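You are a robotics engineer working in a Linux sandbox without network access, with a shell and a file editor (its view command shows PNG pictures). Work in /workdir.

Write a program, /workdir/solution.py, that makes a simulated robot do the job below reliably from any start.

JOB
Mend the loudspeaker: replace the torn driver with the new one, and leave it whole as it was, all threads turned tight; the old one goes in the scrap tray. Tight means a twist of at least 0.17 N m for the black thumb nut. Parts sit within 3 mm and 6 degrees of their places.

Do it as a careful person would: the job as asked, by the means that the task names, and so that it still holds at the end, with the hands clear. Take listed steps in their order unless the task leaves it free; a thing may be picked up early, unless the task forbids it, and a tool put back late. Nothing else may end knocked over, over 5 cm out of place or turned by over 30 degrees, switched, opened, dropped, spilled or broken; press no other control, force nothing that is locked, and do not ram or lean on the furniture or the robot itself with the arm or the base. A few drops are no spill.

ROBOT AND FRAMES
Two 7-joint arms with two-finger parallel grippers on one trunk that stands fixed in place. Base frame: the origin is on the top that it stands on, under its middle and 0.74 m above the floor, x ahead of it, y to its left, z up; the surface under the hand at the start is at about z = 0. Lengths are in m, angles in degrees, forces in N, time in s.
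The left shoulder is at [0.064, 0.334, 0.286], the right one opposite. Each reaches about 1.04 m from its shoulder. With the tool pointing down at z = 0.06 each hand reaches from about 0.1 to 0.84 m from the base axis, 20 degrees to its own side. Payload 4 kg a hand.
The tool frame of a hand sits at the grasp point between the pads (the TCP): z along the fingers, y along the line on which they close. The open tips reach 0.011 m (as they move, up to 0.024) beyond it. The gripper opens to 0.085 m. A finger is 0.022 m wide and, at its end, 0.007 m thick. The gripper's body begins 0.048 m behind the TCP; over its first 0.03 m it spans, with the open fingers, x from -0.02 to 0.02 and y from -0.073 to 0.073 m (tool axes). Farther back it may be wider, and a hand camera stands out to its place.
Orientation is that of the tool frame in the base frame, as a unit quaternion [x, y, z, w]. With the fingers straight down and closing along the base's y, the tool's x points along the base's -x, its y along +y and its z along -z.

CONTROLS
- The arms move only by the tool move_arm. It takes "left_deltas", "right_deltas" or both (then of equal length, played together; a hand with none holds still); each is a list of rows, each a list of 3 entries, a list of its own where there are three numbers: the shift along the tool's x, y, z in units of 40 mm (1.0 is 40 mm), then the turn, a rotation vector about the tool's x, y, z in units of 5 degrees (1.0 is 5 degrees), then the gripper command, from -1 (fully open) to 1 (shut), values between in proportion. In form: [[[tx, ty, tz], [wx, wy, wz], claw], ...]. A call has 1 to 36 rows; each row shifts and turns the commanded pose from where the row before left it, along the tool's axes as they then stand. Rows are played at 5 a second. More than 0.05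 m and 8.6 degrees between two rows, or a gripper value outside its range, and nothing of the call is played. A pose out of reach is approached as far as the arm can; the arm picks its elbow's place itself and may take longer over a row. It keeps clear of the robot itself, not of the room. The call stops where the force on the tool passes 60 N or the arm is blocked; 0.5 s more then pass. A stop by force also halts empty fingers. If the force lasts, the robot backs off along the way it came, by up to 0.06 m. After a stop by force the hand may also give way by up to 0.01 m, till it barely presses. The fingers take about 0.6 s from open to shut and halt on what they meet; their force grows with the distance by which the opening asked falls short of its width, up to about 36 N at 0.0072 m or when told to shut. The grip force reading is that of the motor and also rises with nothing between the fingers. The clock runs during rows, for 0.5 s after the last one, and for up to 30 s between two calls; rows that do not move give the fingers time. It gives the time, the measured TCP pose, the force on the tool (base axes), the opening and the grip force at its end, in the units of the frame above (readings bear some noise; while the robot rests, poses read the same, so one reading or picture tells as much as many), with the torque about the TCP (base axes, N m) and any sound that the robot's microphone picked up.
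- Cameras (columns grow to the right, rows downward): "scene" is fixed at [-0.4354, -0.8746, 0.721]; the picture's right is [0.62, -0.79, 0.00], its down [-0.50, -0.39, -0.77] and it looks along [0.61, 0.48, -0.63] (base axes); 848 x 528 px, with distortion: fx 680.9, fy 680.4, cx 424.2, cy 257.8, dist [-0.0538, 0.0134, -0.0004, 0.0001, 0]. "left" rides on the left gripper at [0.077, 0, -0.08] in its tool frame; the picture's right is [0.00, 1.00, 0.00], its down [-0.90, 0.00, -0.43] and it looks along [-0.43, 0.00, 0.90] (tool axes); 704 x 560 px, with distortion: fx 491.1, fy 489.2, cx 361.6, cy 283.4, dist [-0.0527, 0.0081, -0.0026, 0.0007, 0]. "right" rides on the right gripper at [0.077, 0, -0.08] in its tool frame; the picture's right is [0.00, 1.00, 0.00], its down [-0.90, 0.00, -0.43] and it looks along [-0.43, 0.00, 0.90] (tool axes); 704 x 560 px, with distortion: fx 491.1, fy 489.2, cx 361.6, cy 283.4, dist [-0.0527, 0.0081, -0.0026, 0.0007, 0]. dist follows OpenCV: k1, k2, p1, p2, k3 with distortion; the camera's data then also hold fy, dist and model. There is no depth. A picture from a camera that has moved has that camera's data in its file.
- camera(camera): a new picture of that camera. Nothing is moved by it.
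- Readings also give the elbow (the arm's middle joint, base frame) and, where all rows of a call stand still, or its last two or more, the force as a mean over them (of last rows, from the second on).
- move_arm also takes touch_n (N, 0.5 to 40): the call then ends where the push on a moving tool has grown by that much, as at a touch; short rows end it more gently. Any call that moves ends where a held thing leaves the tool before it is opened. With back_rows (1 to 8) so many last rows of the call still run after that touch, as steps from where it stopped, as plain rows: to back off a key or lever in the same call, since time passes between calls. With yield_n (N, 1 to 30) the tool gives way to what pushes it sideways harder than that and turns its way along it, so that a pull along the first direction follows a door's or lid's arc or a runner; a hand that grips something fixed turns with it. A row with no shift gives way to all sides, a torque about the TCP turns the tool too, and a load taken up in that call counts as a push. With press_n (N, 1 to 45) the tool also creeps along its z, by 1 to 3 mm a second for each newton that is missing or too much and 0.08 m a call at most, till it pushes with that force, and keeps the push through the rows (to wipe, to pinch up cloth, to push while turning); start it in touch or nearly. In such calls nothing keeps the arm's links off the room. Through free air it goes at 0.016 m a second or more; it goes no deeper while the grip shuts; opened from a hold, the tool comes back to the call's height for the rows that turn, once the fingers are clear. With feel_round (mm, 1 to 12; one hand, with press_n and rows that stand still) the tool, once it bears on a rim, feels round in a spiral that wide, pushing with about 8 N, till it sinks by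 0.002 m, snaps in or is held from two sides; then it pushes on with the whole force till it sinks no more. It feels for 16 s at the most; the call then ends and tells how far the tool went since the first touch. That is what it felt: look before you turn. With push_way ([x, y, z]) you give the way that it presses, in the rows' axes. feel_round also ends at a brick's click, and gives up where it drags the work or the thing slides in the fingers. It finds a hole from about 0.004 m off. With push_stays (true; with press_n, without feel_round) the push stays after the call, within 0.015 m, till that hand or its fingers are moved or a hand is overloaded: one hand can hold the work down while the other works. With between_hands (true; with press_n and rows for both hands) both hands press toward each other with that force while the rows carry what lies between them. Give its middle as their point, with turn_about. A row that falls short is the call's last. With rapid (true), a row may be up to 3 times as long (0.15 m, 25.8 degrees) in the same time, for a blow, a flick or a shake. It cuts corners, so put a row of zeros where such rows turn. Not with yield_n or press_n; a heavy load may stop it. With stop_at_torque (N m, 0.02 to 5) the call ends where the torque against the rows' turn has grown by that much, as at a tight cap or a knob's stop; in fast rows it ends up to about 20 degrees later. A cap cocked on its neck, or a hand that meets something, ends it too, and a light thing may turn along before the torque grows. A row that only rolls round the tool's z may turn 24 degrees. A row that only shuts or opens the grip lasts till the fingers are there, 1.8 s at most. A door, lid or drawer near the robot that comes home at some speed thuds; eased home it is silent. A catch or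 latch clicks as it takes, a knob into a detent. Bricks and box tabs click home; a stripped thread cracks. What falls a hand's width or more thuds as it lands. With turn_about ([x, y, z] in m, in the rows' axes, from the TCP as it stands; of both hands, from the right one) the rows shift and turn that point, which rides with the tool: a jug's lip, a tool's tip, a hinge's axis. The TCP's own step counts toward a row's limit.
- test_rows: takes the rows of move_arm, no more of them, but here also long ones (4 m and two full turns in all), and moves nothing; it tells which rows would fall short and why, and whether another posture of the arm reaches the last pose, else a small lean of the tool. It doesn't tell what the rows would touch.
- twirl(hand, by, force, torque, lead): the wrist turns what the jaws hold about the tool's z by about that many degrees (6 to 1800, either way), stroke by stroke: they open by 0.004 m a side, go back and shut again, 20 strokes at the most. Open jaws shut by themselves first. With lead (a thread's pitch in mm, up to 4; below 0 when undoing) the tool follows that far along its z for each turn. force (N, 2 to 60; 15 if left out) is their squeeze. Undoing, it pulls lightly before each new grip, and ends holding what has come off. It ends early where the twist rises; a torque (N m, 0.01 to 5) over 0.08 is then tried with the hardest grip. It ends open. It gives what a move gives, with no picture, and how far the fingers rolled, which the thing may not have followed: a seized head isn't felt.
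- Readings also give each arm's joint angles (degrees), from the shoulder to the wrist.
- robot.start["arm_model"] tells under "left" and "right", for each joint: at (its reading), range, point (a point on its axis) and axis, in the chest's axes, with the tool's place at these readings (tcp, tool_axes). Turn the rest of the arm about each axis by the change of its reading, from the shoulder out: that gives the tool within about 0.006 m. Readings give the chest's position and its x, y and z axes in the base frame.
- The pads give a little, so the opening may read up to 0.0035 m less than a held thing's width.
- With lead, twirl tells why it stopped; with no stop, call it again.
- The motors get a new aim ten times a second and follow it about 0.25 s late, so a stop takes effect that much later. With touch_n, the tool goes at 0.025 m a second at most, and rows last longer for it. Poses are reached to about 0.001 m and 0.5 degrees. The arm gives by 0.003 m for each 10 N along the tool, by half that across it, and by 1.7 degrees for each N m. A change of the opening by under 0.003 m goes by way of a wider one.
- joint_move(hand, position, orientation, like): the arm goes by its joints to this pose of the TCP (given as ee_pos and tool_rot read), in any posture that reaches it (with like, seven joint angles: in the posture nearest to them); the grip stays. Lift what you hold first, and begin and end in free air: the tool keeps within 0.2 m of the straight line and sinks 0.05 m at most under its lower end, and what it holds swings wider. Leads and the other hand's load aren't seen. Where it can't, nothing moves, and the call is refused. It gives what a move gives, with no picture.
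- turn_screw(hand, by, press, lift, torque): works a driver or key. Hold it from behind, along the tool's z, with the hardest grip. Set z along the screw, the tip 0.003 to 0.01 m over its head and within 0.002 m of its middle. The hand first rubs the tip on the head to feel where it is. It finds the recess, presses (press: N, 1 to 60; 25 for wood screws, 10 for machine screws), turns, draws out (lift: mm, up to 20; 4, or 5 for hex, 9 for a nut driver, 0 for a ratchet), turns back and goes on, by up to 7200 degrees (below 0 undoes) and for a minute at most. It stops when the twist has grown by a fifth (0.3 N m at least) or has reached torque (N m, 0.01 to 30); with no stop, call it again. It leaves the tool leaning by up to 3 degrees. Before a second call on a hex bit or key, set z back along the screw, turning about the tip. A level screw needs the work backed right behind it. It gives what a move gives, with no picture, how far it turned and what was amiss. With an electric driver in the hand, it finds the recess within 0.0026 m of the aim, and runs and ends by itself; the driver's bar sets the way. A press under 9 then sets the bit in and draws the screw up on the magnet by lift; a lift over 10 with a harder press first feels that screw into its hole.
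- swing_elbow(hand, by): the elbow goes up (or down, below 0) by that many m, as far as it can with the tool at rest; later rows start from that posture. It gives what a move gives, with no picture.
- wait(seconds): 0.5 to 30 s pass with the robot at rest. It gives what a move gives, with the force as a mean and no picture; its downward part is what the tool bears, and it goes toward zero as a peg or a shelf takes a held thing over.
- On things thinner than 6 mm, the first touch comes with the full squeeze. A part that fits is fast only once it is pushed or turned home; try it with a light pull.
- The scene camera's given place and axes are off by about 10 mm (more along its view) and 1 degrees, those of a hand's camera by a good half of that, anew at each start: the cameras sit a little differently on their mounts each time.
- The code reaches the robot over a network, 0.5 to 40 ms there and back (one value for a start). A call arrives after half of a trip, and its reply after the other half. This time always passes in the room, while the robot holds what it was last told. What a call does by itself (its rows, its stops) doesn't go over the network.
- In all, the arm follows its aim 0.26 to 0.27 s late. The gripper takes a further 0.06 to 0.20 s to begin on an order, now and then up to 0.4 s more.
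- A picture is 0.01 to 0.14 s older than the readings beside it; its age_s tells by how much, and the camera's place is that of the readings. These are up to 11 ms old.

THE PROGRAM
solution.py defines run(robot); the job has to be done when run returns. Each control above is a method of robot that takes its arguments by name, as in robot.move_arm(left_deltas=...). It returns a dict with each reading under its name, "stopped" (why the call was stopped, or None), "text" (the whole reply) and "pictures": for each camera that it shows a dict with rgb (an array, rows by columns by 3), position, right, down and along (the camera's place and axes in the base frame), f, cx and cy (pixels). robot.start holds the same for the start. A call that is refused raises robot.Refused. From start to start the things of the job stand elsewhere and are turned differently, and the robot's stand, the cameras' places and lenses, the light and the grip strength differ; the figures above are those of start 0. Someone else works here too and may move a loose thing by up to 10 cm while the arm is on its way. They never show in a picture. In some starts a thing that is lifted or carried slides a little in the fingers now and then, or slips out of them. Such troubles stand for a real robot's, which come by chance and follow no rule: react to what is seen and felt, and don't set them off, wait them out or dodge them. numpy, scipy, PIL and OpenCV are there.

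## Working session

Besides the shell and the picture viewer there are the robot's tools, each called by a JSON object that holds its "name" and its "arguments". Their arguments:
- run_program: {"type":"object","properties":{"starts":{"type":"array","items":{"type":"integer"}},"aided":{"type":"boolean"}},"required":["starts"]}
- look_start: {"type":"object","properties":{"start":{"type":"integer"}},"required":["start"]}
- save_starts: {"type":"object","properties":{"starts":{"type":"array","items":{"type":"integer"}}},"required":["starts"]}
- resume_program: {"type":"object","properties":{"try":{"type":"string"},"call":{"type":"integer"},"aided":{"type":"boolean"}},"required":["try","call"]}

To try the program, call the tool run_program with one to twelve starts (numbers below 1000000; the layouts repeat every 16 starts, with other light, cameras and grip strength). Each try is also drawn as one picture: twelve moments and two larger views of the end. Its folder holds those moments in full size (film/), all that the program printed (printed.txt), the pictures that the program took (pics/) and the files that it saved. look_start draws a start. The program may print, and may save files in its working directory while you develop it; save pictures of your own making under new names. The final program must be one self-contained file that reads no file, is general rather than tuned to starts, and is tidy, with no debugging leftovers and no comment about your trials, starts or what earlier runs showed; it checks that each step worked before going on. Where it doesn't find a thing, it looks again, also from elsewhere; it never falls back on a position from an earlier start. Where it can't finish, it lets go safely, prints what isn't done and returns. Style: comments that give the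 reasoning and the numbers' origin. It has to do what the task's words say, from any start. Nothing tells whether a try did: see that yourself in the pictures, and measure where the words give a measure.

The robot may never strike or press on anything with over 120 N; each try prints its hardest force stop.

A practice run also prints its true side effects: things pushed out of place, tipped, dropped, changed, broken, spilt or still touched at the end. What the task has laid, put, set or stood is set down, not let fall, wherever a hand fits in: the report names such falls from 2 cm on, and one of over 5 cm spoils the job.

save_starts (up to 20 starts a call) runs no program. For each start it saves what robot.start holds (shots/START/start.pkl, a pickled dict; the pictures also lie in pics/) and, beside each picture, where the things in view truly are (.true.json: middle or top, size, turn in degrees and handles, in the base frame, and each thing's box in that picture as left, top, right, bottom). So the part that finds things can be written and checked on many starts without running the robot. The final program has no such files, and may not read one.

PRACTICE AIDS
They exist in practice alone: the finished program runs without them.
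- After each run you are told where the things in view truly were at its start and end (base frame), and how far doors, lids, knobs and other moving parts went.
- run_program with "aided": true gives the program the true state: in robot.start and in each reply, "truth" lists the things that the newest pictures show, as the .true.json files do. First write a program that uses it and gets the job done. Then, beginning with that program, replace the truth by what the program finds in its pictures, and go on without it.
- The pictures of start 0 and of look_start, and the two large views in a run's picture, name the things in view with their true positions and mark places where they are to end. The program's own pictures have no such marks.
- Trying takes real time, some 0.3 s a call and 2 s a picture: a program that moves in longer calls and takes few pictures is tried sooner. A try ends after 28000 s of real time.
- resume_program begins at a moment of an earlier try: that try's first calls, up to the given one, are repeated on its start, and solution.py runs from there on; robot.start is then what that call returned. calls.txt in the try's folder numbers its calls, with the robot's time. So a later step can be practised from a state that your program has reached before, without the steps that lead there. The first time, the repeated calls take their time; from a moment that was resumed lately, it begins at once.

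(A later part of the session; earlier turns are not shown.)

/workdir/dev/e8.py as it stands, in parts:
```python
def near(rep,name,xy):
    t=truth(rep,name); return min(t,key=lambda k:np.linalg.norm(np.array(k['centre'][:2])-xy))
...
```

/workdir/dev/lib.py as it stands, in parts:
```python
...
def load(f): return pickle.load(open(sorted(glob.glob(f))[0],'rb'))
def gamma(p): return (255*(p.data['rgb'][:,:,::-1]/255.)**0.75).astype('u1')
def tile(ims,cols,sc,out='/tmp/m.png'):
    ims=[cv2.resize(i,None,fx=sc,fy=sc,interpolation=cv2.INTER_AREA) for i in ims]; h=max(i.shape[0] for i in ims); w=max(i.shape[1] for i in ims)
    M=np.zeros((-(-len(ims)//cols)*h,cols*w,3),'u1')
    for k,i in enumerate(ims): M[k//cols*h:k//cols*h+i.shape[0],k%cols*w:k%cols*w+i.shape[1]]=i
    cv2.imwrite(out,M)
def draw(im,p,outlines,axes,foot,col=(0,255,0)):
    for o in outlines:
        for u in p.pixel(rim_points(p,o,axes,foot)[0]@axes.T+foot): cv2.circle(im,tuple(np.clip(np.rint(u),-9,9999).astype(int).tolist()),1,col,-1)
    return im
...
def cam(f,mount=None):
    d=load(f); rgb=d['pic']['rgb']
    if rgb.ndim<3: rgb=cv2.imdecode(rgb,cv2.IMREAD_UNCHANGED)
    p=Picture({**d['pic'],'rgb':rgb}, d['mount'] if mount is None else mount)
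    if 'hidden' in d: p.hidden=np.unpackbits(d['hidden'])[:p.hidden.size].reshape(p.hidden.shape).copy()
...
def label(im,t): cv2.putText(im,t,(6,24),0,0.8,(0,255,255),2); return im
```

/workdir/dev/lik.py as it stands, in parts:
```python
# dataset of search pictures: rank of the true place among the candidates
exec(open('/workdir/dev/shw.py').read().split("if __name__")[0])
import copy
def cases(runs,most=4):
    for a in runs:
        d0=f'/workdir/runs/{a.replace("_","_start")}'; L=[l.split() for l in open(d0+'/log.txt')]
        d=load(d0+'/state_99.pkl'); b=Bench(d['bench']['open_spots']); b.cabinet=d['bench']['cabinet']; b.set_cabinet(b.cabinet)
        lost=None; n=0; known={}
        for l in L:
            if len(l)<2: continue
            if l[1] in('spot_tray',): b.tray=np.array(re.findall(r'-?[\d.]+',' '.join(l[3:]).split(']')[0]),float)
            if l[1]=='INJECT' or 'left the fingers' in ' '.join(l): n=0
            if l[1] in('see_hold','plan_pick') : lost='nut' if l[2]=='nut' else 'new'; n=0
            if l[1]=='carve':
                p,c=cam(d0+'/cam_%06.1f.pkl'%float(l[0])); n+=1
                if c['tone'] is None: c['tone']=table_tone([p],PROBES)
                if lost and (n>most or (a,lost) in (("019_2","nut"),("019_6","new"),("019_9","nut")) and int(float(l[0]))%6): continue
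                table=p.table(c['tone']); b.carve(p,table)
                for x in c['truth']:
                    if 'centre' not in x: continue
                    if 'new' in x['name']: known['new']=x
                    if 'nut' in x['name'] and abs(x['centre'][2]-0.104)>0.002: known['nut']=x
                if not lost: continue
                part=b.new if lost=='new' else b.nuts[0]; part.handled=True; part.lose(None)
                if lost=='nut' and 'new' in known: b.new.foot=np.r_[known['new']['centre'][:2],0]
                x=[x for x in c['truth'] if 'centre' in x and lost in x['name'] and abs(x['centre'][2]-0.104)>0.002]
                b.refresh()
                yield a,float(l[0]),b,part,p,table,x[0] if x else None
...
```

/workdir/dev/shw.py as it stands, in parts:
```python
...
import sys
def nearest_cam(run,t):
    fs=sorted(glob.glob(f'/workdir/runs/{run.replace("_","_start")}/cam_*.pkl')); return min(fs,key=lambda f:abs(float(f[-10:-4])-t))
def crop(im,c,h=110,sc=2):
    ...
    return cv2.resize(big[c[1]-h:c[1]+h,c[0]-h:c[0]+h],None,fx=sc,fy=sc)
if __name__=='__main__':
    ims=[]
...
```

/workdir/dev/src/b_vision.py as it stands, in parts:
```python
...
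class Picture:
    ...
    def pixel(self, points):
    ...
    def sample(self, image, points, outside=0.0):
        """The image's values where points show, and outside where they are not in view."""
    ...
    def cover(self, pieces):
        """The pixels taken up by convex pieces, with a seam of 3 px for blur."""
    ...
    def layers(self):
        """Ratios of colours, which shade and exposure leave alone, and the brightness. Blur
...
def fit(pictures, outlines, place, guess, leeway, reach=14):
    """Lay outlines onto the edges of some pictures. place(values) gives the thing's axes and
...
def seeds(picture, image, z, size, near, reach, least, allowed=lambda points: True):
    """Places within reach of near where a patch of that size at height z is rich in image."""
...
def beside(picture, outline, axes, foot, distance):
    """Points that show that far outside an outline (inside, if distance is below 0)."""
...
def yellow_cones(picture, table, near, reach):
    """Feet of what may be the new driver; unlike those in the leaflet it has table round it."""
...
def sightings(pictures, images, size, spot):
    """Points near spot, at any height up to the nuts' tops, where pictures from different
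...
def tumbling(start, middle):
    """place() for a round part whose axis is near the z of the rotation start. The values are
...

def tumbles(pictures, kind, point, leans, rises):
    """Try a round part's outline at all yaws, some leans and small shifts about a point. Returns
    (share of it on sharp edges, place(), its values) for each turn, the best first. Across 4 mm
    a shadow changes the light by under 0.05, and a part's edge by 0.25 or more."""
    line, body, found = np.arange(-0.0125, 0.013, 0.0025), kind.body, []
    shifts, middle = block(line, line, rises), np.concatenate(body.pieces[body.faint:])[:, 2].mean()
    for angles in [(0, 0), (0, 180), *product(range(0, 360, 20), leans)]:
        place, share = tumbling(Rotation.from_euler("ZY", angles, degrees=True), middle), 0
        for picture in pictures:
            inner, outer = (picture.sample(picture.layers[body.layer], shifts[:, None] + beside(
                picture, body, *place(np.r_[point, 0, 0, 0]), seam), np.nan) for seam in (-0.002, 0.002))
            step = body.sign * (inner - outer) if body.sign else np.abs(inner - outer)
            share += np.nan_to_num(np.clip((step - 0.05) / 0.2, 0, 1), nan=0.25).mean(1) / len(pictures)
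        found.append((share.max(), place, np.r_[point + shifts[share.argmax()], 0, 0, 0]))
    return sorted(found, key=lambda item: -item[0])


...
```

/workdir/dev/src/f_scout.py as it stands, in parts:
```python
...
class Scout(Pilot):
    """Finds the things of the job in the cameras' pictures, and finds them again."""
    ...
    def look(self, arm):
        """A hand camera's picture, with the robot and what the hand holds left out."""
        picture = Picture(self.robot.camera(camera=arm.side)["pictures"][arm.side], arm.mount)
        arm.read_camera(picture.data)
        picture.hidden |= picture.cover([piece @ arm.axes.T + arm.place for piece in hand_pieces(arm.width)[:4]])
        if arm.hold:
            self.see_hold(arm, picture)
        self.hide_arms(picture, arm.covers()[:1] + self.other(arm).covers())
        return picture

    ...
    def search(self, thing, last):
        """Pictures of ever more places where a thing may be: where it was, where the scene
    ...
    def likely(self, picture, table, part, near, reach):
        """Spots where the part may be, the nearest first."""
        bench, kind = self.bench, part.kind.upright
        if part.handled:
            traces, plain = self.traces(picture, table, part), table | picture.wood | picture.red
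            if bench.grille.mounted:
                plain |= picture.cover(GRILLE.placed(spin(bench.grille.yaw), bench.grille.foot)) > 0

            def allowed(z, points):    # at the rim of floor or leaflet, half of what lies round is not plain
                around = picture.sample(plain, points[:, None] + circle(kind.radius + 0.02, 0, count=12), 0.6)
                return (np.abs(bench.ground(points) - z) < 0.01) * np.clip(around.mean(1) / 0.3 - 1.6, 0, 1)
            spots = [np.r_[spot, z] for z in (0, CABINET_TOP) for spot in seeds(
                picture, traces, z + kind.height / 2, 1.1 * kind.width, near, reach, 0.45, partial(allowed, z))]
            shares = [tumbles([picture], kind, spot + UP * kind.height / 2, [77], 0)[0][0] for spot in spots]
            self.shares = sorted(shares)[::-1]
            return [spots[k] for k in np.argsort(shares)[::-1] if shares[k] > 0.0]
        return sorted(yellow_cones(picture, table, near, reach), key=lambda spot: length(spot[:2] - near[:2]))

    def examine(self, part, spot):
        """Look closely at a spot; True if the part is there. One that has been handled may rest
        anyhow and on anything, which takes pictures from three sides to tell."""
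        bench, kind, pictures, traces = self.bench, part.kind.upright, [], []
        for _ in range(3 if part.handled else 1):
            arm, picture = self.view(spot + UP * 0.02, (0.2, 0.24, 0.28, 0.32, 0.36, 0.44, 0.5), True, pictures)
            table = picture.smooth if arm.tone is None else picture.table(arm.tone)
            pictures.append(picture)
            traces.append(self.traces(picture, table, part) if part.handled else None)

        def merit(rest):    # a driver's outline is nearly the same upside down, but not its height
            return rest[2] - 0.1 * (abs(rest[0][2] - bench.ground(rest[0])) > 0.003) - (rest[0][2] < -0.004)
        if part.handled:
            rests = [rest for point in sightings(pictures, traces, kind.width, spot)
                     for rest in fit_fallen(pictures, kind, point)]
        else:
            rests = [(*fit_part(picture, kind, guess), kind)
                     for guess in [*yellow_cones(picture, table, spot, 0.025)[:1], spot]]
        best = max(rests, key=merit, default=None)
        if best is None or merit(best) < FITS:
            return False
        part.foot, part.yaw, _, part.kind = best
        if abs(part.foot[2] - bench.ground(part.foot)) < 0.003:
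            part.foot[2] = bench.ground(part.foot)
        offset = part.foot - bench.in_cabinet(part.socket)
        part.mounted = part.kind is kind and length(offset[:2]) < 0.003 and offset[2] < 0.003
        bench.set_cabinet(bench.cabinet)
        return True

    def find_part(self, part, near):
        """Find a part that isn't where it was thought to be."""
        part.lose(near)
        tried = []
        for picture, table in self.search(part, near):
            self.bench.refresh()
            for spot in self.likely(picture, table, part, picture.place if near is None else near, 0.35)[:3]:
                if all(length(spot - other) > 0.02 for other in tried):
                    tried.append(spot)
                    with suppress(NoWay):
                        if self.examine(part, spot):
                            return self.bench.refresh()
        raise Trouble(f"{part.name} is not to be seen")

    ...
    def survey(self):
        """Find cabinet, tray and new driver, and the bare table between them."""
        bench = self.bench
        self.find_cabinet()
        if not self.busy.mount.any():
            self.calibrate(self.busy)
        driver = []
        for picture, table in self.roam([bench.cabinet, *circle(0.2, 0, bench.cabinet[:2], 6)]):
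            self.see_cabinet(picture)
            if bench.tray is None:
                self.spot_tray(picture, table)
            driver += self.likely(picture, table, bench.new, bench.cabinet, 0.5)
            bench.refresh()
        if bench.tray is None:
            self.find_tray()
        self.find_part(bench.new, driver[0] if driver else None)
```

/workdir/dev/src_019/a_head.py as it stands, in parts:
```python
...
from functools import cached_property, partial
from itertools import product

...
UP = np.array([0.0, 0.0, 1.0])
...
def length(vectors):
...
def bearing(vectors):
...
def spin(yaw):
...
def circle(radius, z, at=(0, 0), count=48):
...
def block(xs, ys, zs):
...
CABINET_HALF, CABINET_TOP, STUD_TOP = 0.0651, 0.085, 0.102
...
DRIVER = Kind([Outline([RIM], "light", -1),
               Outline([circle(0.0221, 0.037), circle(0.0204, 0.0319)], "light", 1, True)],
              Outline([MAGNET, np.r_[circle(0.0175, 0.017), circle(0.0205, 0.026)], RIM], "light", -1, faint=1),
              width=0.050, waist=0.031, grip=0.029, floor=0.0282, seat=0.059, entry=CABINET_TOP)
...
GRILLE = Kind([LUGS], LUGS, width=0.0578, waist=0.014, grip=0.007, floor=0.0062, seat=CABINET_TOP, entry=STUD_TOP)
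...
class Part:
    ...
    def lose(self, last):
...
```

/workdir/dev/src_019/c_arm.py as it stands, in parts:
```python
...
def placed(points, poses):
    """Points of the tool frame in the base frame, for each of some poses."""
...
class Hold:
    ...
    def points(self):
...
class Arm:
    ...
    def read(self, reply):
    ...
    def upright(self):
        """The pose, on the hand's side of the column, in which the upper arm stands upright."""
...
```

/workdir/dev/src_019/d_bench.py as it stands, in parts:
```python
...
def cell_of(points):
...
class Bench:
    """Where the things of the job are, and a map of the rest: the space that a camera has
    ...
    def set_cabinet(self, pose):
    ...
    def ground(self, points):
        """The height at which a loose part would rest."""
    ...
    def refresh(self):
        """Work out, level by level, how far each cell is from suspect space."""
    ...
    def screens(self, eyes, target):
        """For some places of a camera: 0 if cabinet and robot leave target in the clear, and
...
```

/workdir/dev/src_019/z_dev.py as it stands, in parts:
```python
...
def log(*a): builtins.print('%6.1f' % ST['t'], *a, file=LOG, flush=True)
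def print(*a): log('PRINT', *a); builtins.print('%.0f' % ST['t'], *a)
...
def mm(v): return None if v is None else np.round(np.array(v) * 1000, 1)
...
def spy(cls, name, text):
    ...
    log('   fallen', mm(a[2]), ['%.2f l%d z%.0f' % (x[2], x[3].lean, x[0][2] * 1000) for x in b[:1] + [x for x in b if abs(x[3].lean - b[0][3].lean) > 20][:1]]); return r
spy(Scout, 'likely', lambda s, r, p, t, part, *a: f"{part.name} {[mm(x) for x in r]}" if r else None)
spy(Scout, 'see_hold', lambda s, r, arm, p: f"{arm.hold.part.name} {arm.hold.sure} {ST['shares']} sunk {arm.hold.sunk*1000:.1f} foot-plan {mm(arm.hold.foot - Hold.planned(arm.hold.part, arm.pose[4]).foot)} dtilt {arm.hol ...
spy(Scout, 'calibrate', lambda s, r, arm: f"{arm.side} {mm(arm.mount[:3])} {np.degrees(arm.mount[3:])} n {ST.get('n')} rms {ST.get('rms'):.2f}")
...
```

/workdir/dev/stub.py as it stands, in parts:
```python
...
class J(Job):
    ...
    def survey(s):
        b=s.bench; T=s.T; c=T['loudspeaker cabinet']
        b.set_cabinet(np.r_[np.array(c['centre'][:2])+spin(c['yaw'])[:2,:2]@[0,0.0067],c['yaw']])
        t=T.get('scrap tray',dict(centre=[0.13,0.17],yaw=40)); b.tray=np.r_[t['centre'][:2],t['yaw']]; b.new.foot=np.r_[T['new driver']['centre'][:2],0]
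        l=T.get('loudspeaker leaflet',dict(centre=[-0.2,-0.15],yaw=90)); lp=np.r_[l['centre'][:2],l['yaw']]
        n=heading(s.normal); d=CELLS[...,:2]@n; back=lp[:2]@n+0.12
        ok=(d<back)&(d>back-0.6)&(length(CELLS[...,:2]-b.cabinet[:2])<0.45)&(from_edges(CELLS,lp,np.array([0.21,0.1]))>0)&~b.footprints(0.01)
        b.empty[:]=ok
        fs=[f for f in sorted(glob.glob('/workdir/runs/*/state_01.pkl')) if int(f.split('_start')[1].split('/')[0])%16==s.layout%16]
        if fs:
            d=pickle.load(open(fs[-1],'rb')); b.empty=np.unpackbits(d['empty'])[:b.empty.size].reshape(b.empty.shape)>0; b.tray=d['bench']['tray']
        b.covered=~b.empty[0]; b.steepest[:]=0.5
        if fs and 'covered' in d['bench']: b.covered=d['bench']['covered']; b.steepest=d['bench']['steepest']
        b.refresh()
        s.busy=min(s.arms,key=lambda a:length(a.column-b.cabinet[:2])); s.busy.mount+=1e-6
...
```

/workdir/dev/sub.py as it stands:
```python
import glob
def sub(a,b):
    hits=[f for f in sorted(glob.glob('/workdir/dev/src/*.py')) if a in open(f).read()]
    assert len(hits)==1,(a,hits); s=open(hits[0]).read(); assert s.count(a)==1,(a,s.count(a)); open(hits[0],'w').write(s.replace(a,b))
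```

View /tmp/m.png

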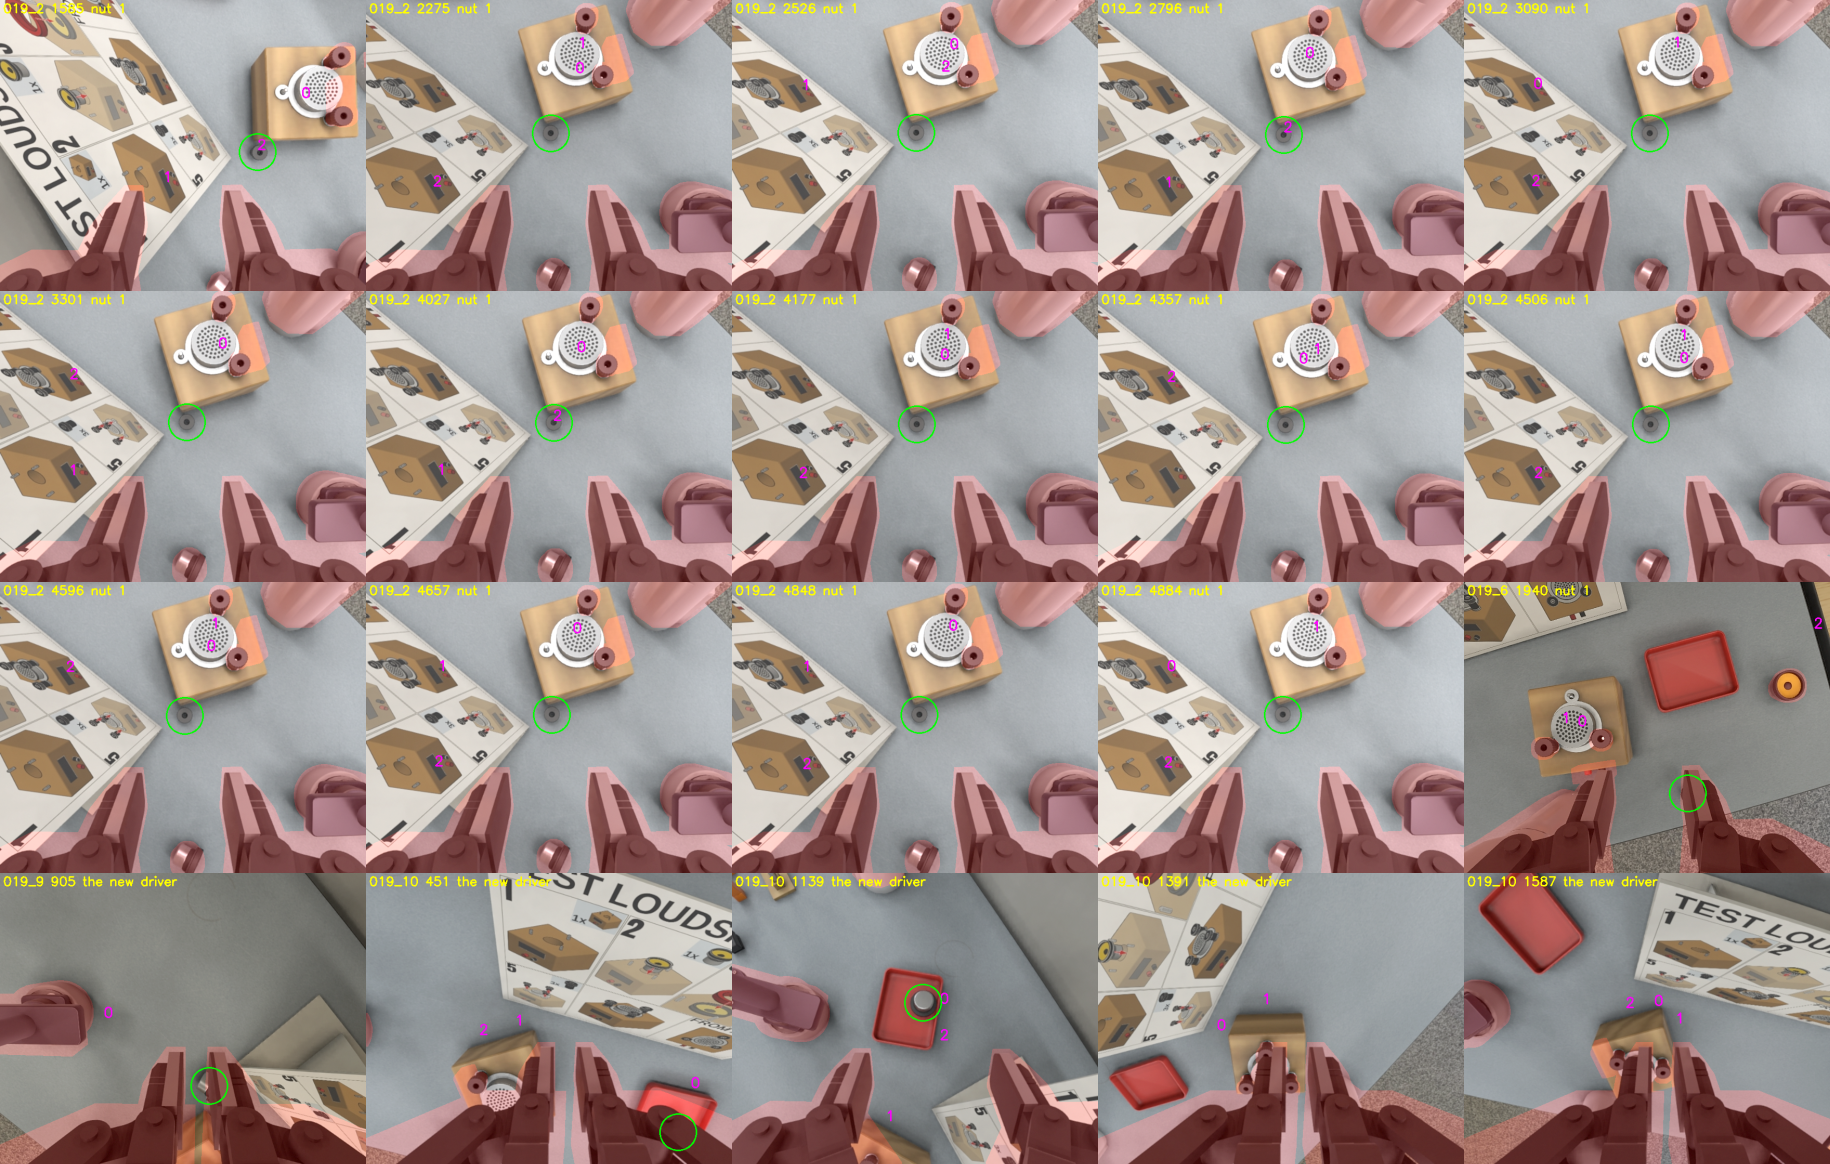

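```bash
cd /workdir; python3 - <<'E'
exec(open('dev/sub.py').read())
sub('''        """Spots where the part may be, the nearest first."""
        bench, kind = self.bench, part.kind.upright
        if part.handled:
            traces, plain = self.traces(picture, table, part), table | picture.wood | picture.red
            if bench.grille.mounted:
                plain |= picture.cover(GRILLE.placed(spin(bench.grille.yaw), bench.grille.foot)) > 0

            def allowed(z, points):    # at the rim of floor or leaflet, half of what lies round is not plain
                around = picture.sample(plain, points[:, None] + circle(kind.radius + 0.02, 0, count=12), 0.6)
                return (np.abs(bench.ground(points) - z) < 0.01) * np.clip(around.mean(1) / 0.3 - 1.6, 0, 1)
            spots = [np.r_[spot, z] for z in (0, CABINET_TOP) for spot in seeds(
                picture, traces, z + kind.height / 2, 1.1 * kind.width, near, reach, 0.45, partial(allowed, z))]
            shares = [tumbles([picture], kind, spot + UP * kind.height / 2, [77], 0)[0][0] for spot in spots]
            self.shares = sorted(shares)[::-1]
            return [spots[k] for k in np.argsort(shares)[::-1] if shares[k] > 0.0]
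        return sorted(yellow_cones(picture, table, near, reach), key=lambda spot: length(spot[:2] - near[:2]))
''','''        """Spots where the part may be, each after a score that is over 0.7 for most true ones."""
        bench, kind = self.bench, part.kind.upright
        if not part.handled:
            return [(1 - length(spot[:2] - near[:2]) / 2, spot) for spot in yellow_cones(picture, table, near, reach)]
        traces, plain = self.traces(picture, table, part), table | picture.wood | picture.red
        if bench.grille.mounted:
            plain |= picture.cover(GRILLE.placed(spin(bench.grille.yaw), bench.grille.foot)) > 0
        covered = ndimage.binary_erosion(bench.large, iterations=2)

        def allowed(z, points):    # at the rim of floor or leaflet, half of what lies round is not plain
            around = picture.sample(plain, points[:, None] + circle(kind.radius + 0.02, 0, count=12), 0.6)
            rests = (np.abs(bench.ground(points) - z) < 0.01) & ~covered[cell_of(points)]
            return rests * np.clip(around.mean(1) / 0.3 - 1.6, 0, 1)
        spots = [np.r_[spot, z] for z in (0, CABINET_TOP) for spot in seeds(
            picture, traces, z + kind.height / 2, 1.1 * kind.width, near, reach, 0.45, partial(allowed, z))]
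        # Fallen over, a nut leans by 80 degrees and a driver by 73.
        return [(tumbles([picture], kind, spot + UP * kind.height / 2, [77], 0)[0][0], spot) for spot in spots]
''')
sub('''        tried = []
        for picture, table in self.search(part, near):
            self.bench.refresh()
            for spot in self.likely(picture, table, part, picture.place if near is None else near, 0.35)[:3]:
                if all(length(spot - other) > 0.02 for other in tried):
                    tried.append(spot)
                    with suppress(NoWay):
                        if self.examine(part, spot):
                            return self.bench.refresh()
''','''        leads, tried = [], []
        for count, (picture, table) in enumerate(self.search(part, near)):
            self.bench.refresh()
            leads += self.likely(picture, table, part, picture.place if near is None else near, 0.4)
            # The longer the search goes on, the fainter a lead that is worth a close look.
            fresh = (spot for score, spot in sorted(leads, key=lambda lead: -lead[0])
                     if score > 0.7 - 0.02 * count and all(length(spot - other) > 0.02 for other in tried))
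            for spot in islice(fresh, 2):
                tried.append(spot)
                with suppress(NoWay):
                    if self.examine(part, spot):
                        return self.bench.refresh()
''')
sub("from itertools import product","from itertools import islice, product")
sub("self.find_part(bench.new, driver[0] if driver else None)","self.find_part(bench.new, driver[0][1] if driver else None)")
sub('''{[mm(x) for x in r]}" if r else None)
spy(Scout, 'see_hold''','''{[(round(float(v), 2), mm(x).tolist()) for v, x in sorted(r, key=lambda l: -l[0])[:3]]}" if r else None)
spy(Scout, 'see_hold''')
E
cat > dev/exa.py <<'E'
# replay of examine on recorded triples
exec(open('/workdir/dev/shw.py').read().split("if __name__")[0])
class S(Scout):
    def __init__(s): pass
    def view(s,*a):
        p,c=s.q.pop(0); return type('A',(),dict(tone=c['tone']))(),p
s=S(); bad=[]; out=[]
for a in sys.argv[1:]:
    d0=f'/workdir/runs/{a.replace("_","_start")}'; fs=sorted(glob.glob(d0+'/cam_*.pkl')); ts=np.array([float(f[-10:-4]) for f in fs]); seen={}
    d=load(d0+'/state_01.pkl'); b=s.bench=Bench(d['bench']['open_spots']); b.tray=d['bench']['tray']; b.set_cabinet(d['bench']['cabinet']); name=None
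    for l in open(d0+'/log.txt'):
        w=l.split()
        if len(w)>2 and w[1]=='see_hold': name=w[2] if w[2]=='nut' else w[3]
        if len(w)<2 or w[1]!='examine' or name is None: continue
        k=np.abs(ts-float(w[0])).argmin(); spot=np.array(re.findall(r'-?[\d.]+',l.split('[')[1].split(']')[0]),float)/1000
        s.q=[cam(f) for f in fs[k-2:k+1]]; pics=[p for p,_ in s.q]
        x=[x for _,c in s.q for x in c['truth'] if 'centre' in x and name in x['name'] and length(np.array(x['centre'][:2])-spot[:2])<0.05 and (name!='nut' or abs(x['centre'][2]-0.104)>0.002)]
        key=(name,tuple(np.round(x[0]['centre'],2)),x[0]['tilt']) if x else 'none'; seen[key]=seen.get(key,0)+1
        if seen[key]>(2 if x else 5): continue
        part={'nut':b.nuts[0],'new':b.new,'spacer':b.ring,'grille':b.grille,'torn':b.torn}[name]; part.handled=True; part.lose(None); t=time.time()
        r=s.examine(part,spot); t=time.time()-t
        if r:
            pts=np.concatenate(part.kind.placed(spin(part.yaw),part.foot)); ax=spin(part.yaw)@[np.sin(np.radians(part.kind.lean)),0,np.cos(np.radians(part.kind.lean))]
            c=part.foot+UP*part.kind.waist+ax*(part.kind.upright.height/2-part.kind.upright.waist)
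        ok=(r and x and abs(part.kind.lean-x[-1]['tilt'])<6 and length(c-x[-1]['centre'])<0.003) or (not r and not x)
        out.append(f"{name[:2]}{x[-1]['tilt'] if x else '-'}{'' if ok else '!%s@%s'%(a,w[0])}")
        if not ok:
            print(a,w[0],r,x and (x[-1]['centre'],x[-1]['tilt']),r and (c*1000,part.kind.lean))
            for p in pics:
                im=gamma(p); im[p.hidden>0,2]=np.minimum(im[p.hidden>0,2].astype(int)+50,255)
                if r: draw(im,p,[part.kind.body],spin(part.yaw),part.foot)
                bad.append(label(crop(im,p.pixel(np.array(x[-1]['centre']) if x else spot),100,1.5),f'{a} {w[0]}'))
        part.lose(None); part.kind=part.kind.upright
print(' '.join(out),'%.1fs'%t)
if bad: tile(bad[:30],6,1,out=f'/tmp/m{sys.argv[1][-1]}.png')
E
(timeout 570 python3 dev/exa.py 019_2 019_6 019_9 > /tmp/e1.txt 2>&1 & timeout 570 python3 dev/exa.py 019_15 019_10 019_12  > /tmp/e2.txt 2>&1; wait); cat /tmp/e1.txt /tmp/e2.txt
```

```text
Traceback (most recent call last):
  File "/workdir/dev/exa.py", line 10, in <module>
    d=load(d0+'/state_01.pkl'); b=s.bench=Bench(d['bench']['open_spots']); b.tray=d['bench']['tray']; b.set_cabinet(d['bench']['cabinet']); name=None
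  File "<string>", line 4, in load
IndexError: list index out of range
Traceback (most recent call last):
  File "/workdir/dev/exa.py", line 10, in <module>
    d=load(d0+'/state_01.pkl'); b=s.bench=Bench(d['bench']['open_spots']); b.tray=d['bench']['tray']; b.set_cabinet(d['bench']['cabinet']); name=None
  File "<string>", line 4, in load
IndexError: list index out of range
```

```bash
cd /workdir; sed -i "s/state_01.pkl/state_99.pkl/" dev/exa.py; (timeout 570 python3 dev/exa.py 019_2 019_6 019_9 > /tmp/e1.txt 2>&1 & timeout 570 python3 dev/exa.py 019_15 019_10 019_12  > /tmp/e2.txt 2>&1; wait); cat /tmp/e1.txt /tmp/e2.txt
```

```text
019_6 1910.5 True [] (array([ 198.85, -479.38,   15.  ]), 0.0)
ne73 ne73 ne- ne- ne- ne- ne- nu0 nu0 ne0 ne73 ne73 ne0 nu80 nu80 nu0 nu- nu- nu-!019_6@1910.5 nu- nu- nu0 nu80 ne- ne- ne- ne- ne- ne0 ne180 ne74 ne73 ne73 ne73 nu0 nu80 nu180 nu180 nu180 8.7s
019_15 180.5 False ([0.405, -0.653, 0.022], 73) False
019_15 704.5 False ([0.405, -0.653, 0.022], 73) False
019_10 1171.4 False ([0.219, 0.079, 0.023], 180) False
019_12 359.7 True ([0.215, -0.367, 0.022], 73) (array([ 229.29, -344.3 ,   28.32]), np.float64(103.87735163773482))
019_12 567.1 True [] (array([ 214.63, -364.92,   21.61]), np.float64(73.35467416690034))
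ne73!019_15@180.5 ne- ne- ne- ne- ne- ne73!019_15@704.5 nu80 nu80 nu80 nu80 nu80 nu80 nu80 nu80 ne0 ne- ne- ne- ne- ne- ne180 ne180!019_10@1171.4 ne73 ne0 ne73 nu80 nu80 ne0 ne73 ne73!019_12@359.7 ne- ne- ne- ne- ne-!019_12@567.1 nu0 nu80 nu80 nu0 8.8s
```

View /tmp/m5.png

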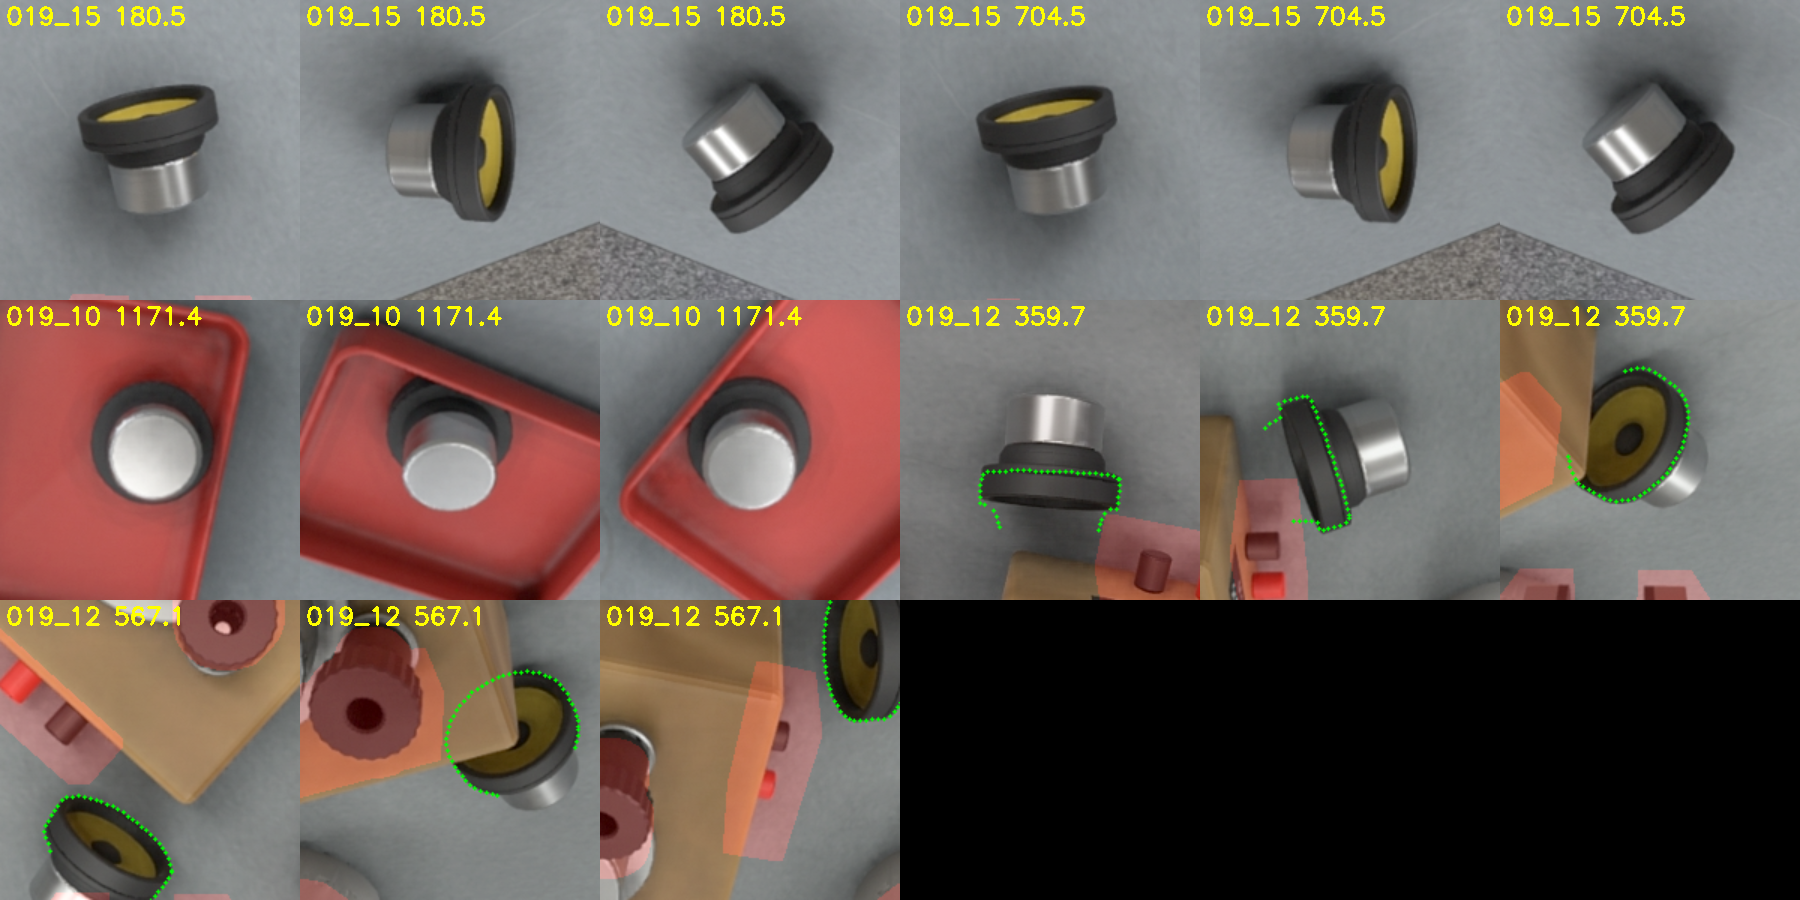

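```bash
cd /workdir; cat > /tmp/t3.py <<'E'
exec(open('/workdir/dev/shw.py').read().split("if __name__")[0])
s=Scout.__new__(Scout)
for run,t,spot in (('019_15',180.5,(406.3,-657,0)),('019_12',359.7,(215,-360,0))):
    d0=f'/workdir/runs/{run.replace("_","_start")}'; fs=sorted(glob.glob(d0+'/cam_*.pkl')); ts=np.array([float(f[-10:-4]) for f in fs]); k=np.abs(ts-t).argmin()
    d=load(d0+'/state_99.pkl'); b=s.bench=Bench(d['bench']['open_spots']); b.tray=d['bench']['tray']; b.set_cabinet(d['bench']['cabinet'])
    P=[cam(f) for f in fs[k-2:k+1]]; pics=[p for p,_ in P]
    tr=[s.traces(p,p.table(c['tone']),b.new) for p,c in P]
    for pt in sightings(pics,tr,0.05,np.array(spot)/1000):
        print('pt',pt*1000)
        for sh,place,g in tumbles(pics,DRIVER,pt,(25, 50, 77, 103, 130, 155), np.arange(-4, 5) * 0.003)[:8]:
            ax,_=place(g); v,f=fit(pics,[DRIVER.body],place,g,(0.005,0.005,0.005,15,15,1e-6),8); a2,_=place(v)
            print('  %.2f'%sh,g[:3]*1000,'yaw %.0f lean %.0f'%(bearing(ax[:,2]),np.degrees(np.arccos(ax[2,2]))),'-> %.2f'%f,v[:3]*1000,'%.0f %.0f'%(bearing(a2[:,2]),np.degrees(np.arccos(a2[2,2]))))
E
python3 /tmp/t3.py
```

```text
pt [ 414.51 -645.04   17.38]
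  0.58 [ 404.51 -655.04   17.38] yaw -40 lean 50 -> 0.46 [ 404.44 -654.93   19.9 ] -49 49
  0.57 [ 407.01 -657.54   23.38] yaw -60 lean 103 -> 0.52 [ 407.99 -660.81   25.33] -64 97
  0.55 [ 412.01 -650.04   14.38] yaw 40 lean 103 -> 0.44 [ 412.05 -649.64   16.27] 38 103
  0.55 [ 407.01 -652.54   20.38] yaw -80 lean 130 -> 0.31 [ 404.08 -653.19   20.16] -79 133
  0.55 [ 409.51 -652.54   20.38] yaw 40 lean 77 -> 0.42 [ 408.95 -652.5    18.45] 43 80
  0.55 [ 407.01 -655.04   17.38] yaw 60 lean 77 -> 0.35 [ 407.28 -654.47   17.66] 57 73
  0.55 [ 409.51 -652.54   17.38] yaw -120 lean 103 -> 0.38 [ 409.66 -651.29   17.57] -121 102
  0.55 [ 404.51 -655.04   17.38] yaw -60 lean 130 -> 0.30 [ 403.42 -653.6    19.86] -75 132
pt [ 422.33 -637.42   57.47]
  0.40 [ 417.33 -632.42   54.47] yaw -60 lean 77 -> 0.36 [ 416.12 -632.17   54.86] -60 75
  0.39 [ 417.33 -637.42   51.47] yaw -40 lean 50 -> 0.36 [ 416.52 -635.62   53.44] -44 49
  0.39 [ 412.33 -649.92   45.47] yaw -60 lean 50 -> 0.34 [ 409.82 -650.56   41.15] -49 48
  0.36 [ 409.83 -637.42   48.47] yaw -80 lean 77 -> 0.38 [ 409.18 -636.99   51.09] -70 78
  0.35 [ 427.33 -649.92   48.47] yaw 140 lean 77 -> 0.22 [ 428.66 -649.32   49.76] 136 78
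  0.35 [ 414.83 -634.92   48.47] yaw -140 lean 130 -> 0.22 [ 415.4  -636.07   47.43] -125 124
  0.35 [ 417.33 -647.42   45.47] yaw -140 lean 155 -> 0.17 [ 416.4  -647.66   46.28] 163 161
  0.35 [ 409.83 -637.42   45.47] yaw -120 lean 155 -> 0.19 [ 409.8  -635.53   49.78] -92 150
pt [ 226.91 -359.04   19.  ]
  0.82 [ 221.91 -359.04   28.  ] yaw 60 lean 77 -> 0.72 [ 221.17 -357.24   26.23] 60 79
  0.72 [ 224.41 -351.54   28.  ] yaw -140 lean 130 -> 0.47 [ 223.47 -351.07   25.93] -141 132
  0.65 [ 226.91 -351.54   31.  ] yaw -140 lean 155 -> 0.44 [ 226.75 -349.96   31.05] -144 152
  0.63 [ 221.91 -351.54   22.  ] yaw -120 lean 130 -> 0.48 [ 225.84 -350.45   29.14] -143 144
  0.61 [ 226.91 -351.54   31.  ] yaw -160 lean 155 -> 0.45 [ 226.6  -349.9    30.86] -141 152
  0.60 [ 221.91 -354.04   25.  ] yaw -120 lean 77 -> 0.52 [ 222.52 -354.24   26.43] -111 77
  0.60 [ 226.91 -351.54   31.  ] yaw -160 lean 130 -> 0.45 [ 226.9  -350.51   30.48] -160 141
  0.58 [ 226.91 -351.54   31.  ] yaw 180 lean 155 -> 0.47 [ 226.84 -349.98   31.46] -144 153
pt [ 238.66 -364.96   66.16]
  0.37 [ 228.66 -352.46   54.16] yaw 180 lean 50 -> 0.30 [ 226.75 -352.68   52.76] -171 50
  0.34 [ 226.16 -352.46   54.16] yaw -160 lean 50 -> 0.29 [ 225.04 -352.02   50.75] -169 51
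  0.33 [ 248.66 -352.46   66.16] yaw 120 lean 103 -> 0.23 [ 249.31 -351.36   64.32] 113 103
  0.33 [ 233.66 -372.46   54.16] yaw 60 lean 77 -> 0.29 [ 230.88 -368.83   49.2 ] 59 78
  0.33 [ 246.16 -354.96   54.16] yaw -120 lean 77 -> 0.41 [ 240.13 -351.71   45.94] -114 90
  0.32 [ 233.66 -359.96   54.16] yaw -140 lean 50 -> 0.20 [ 233.97 -359.29   51.97] -130 48
  0.32 [ 243.66 -362.46   57.16] yaw 160 lean 130 -> 0.28 [ 243.93 -362.39   56.6 ] 155 132
  0.31 [ 241.16 -359.96   54.16] yaw 180 lean 155 -> 0.26 [ 239.87 -360.8    51.16] -153 142
```

```bash
cd /workdir; python3 - <<'E'
exec(open('dev/sub.py').read())
sub('''    line, body, found = np.arange(-0.0125, 0.013, 0.0025), kind.body, []
    shifts, middle = block(line, line, rises), np.concatenate(body.pieces[body.faint:])[:, 2].mean()
    for angles in [(0, 0), (0, 180), *product(range(0, 360, 20), leans)]:
        place, share = tumbling(Rotation.from_euler("ZY", angles, degrees=True), middle), 0
        for picture in pictures:
            inner, outer = (picture.sample(picture.layers[body.layer], shifts[:, None] + beside(
                picture, body, *place(np.r_[point, 0, 0, 0]), seam), np.nan) for seam in (-0.002, 0.002))
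            step = body.sign * (inner - outer) if body.sign else np.abs(inner - outer)
''','''    line, body, found = np.linspace(-0.42, 0.42, 17) * kind.width, kind.body, []
    shifts = block(line, line, line[::2] if len(pictures) > 1 else 0)
    middle = np.concatenate(body.pieces[body.faint:])[:, 2].mean()
    images = [np.where(picture.hidden, np.nan, picture.layers[body.layer]) for picture in pictures]
    moves = [np.float32(picture.pixel(point + shifts[:, None]) - picture.pixel(point)) for picture in pictures]
    for angles in [(0, 0), (0, 180), *product(range(0, 360, 20), leans)]:
        place, share = tumbling(Rotation.from_euler("ZY", angles, degrees=True), middle), 0
        for picture, image, move in zip(pictures, images, moves):
            seams = (beside(picture, body, *place(np.r_[point, 0, 0, 0]), out) for out in (-0.002, 0.002))
            inner, outer = (cv2.remap(image, np.float32(picture.pixel(seam)) + move, None, cv2.INTER_NEAREST,
                                      borderValue=np.nan) for seam in seams)
            step = body.sign * (inner - outer) if body.sign else np.abs(inner - outer)
''')
sub("def tumbles(pictures, kind, point, leans, rises):","def tumbles(pictures, kind, point, leans):")
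sub("(25, 50, 77, 103, 130, 155), np.arange(-4, 5) * 0.003)[:8]","(25, 50, 77, 103, 130, 155))[:10]")
sub("[77], 0)[0][0]","[77])[0][0]")
sub('''            pictures.append(picture)
            traces.append(''','''            if bench.screens(picture.place[None], spot + UP * 0.02) > 0:
                picture.hidden |= picture.wood
            pictures.append(picture)
            traces.append(''')
E
(timeout 570 python3 dev/exa.py 019_2 019_6 019_9 > /tmp/e1.txt 2>&1 & timeout 570 python3 dev/exa.py 019_15 019_10 019_12  > /tmp/e2.txt 2>&1; wait); cat /tmp/e1.txt /tmp/e2.txt
```

```text
019_6 1910.5 True [] (array([ 198.85, -479.38,   15.  ]), 0.0)
019_9 283.0 True [] (array([ 319.27, -154.92,   18.5 ]), 0.0)
ne73 ne73 ne- ne- ne- ne- ne- nu0 nu0 ne0 ne73 ne73 ne0 nu80 nu80 nu0 nu- nu- nu-!019_6@1910.5 nu- nu- nu0 nu80 ne- ne- ne- ne- ne-!019_9@283.0 ne0 ne180 ne74 ne73 ne73 ne73 nu0 nu80 nu180 nu180 nu180 4.7s
019_10 1171.4 False ([0.219, 0.079, 0.023], 180) False
019_12 567.1 True [] (array([ 214.64, -364.92,   21.62]), np.float64(73.36786877788774))
ne73 ne- ne- ne- ne- ne- ne73 nu80 nu80 nu80 nu80 nu80 nu80 nu80 nu80 ne0 ne- ne- ne- ne- ne- ne180 ne180!019_10@1171.4 ne73 ne0 ne73 nu80 nu80 ne0 ne73 ne73 ne- ne- ne- ne- ne-!019_12@567.1 nu0 nu80 nu80 nu0 4.4s
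```

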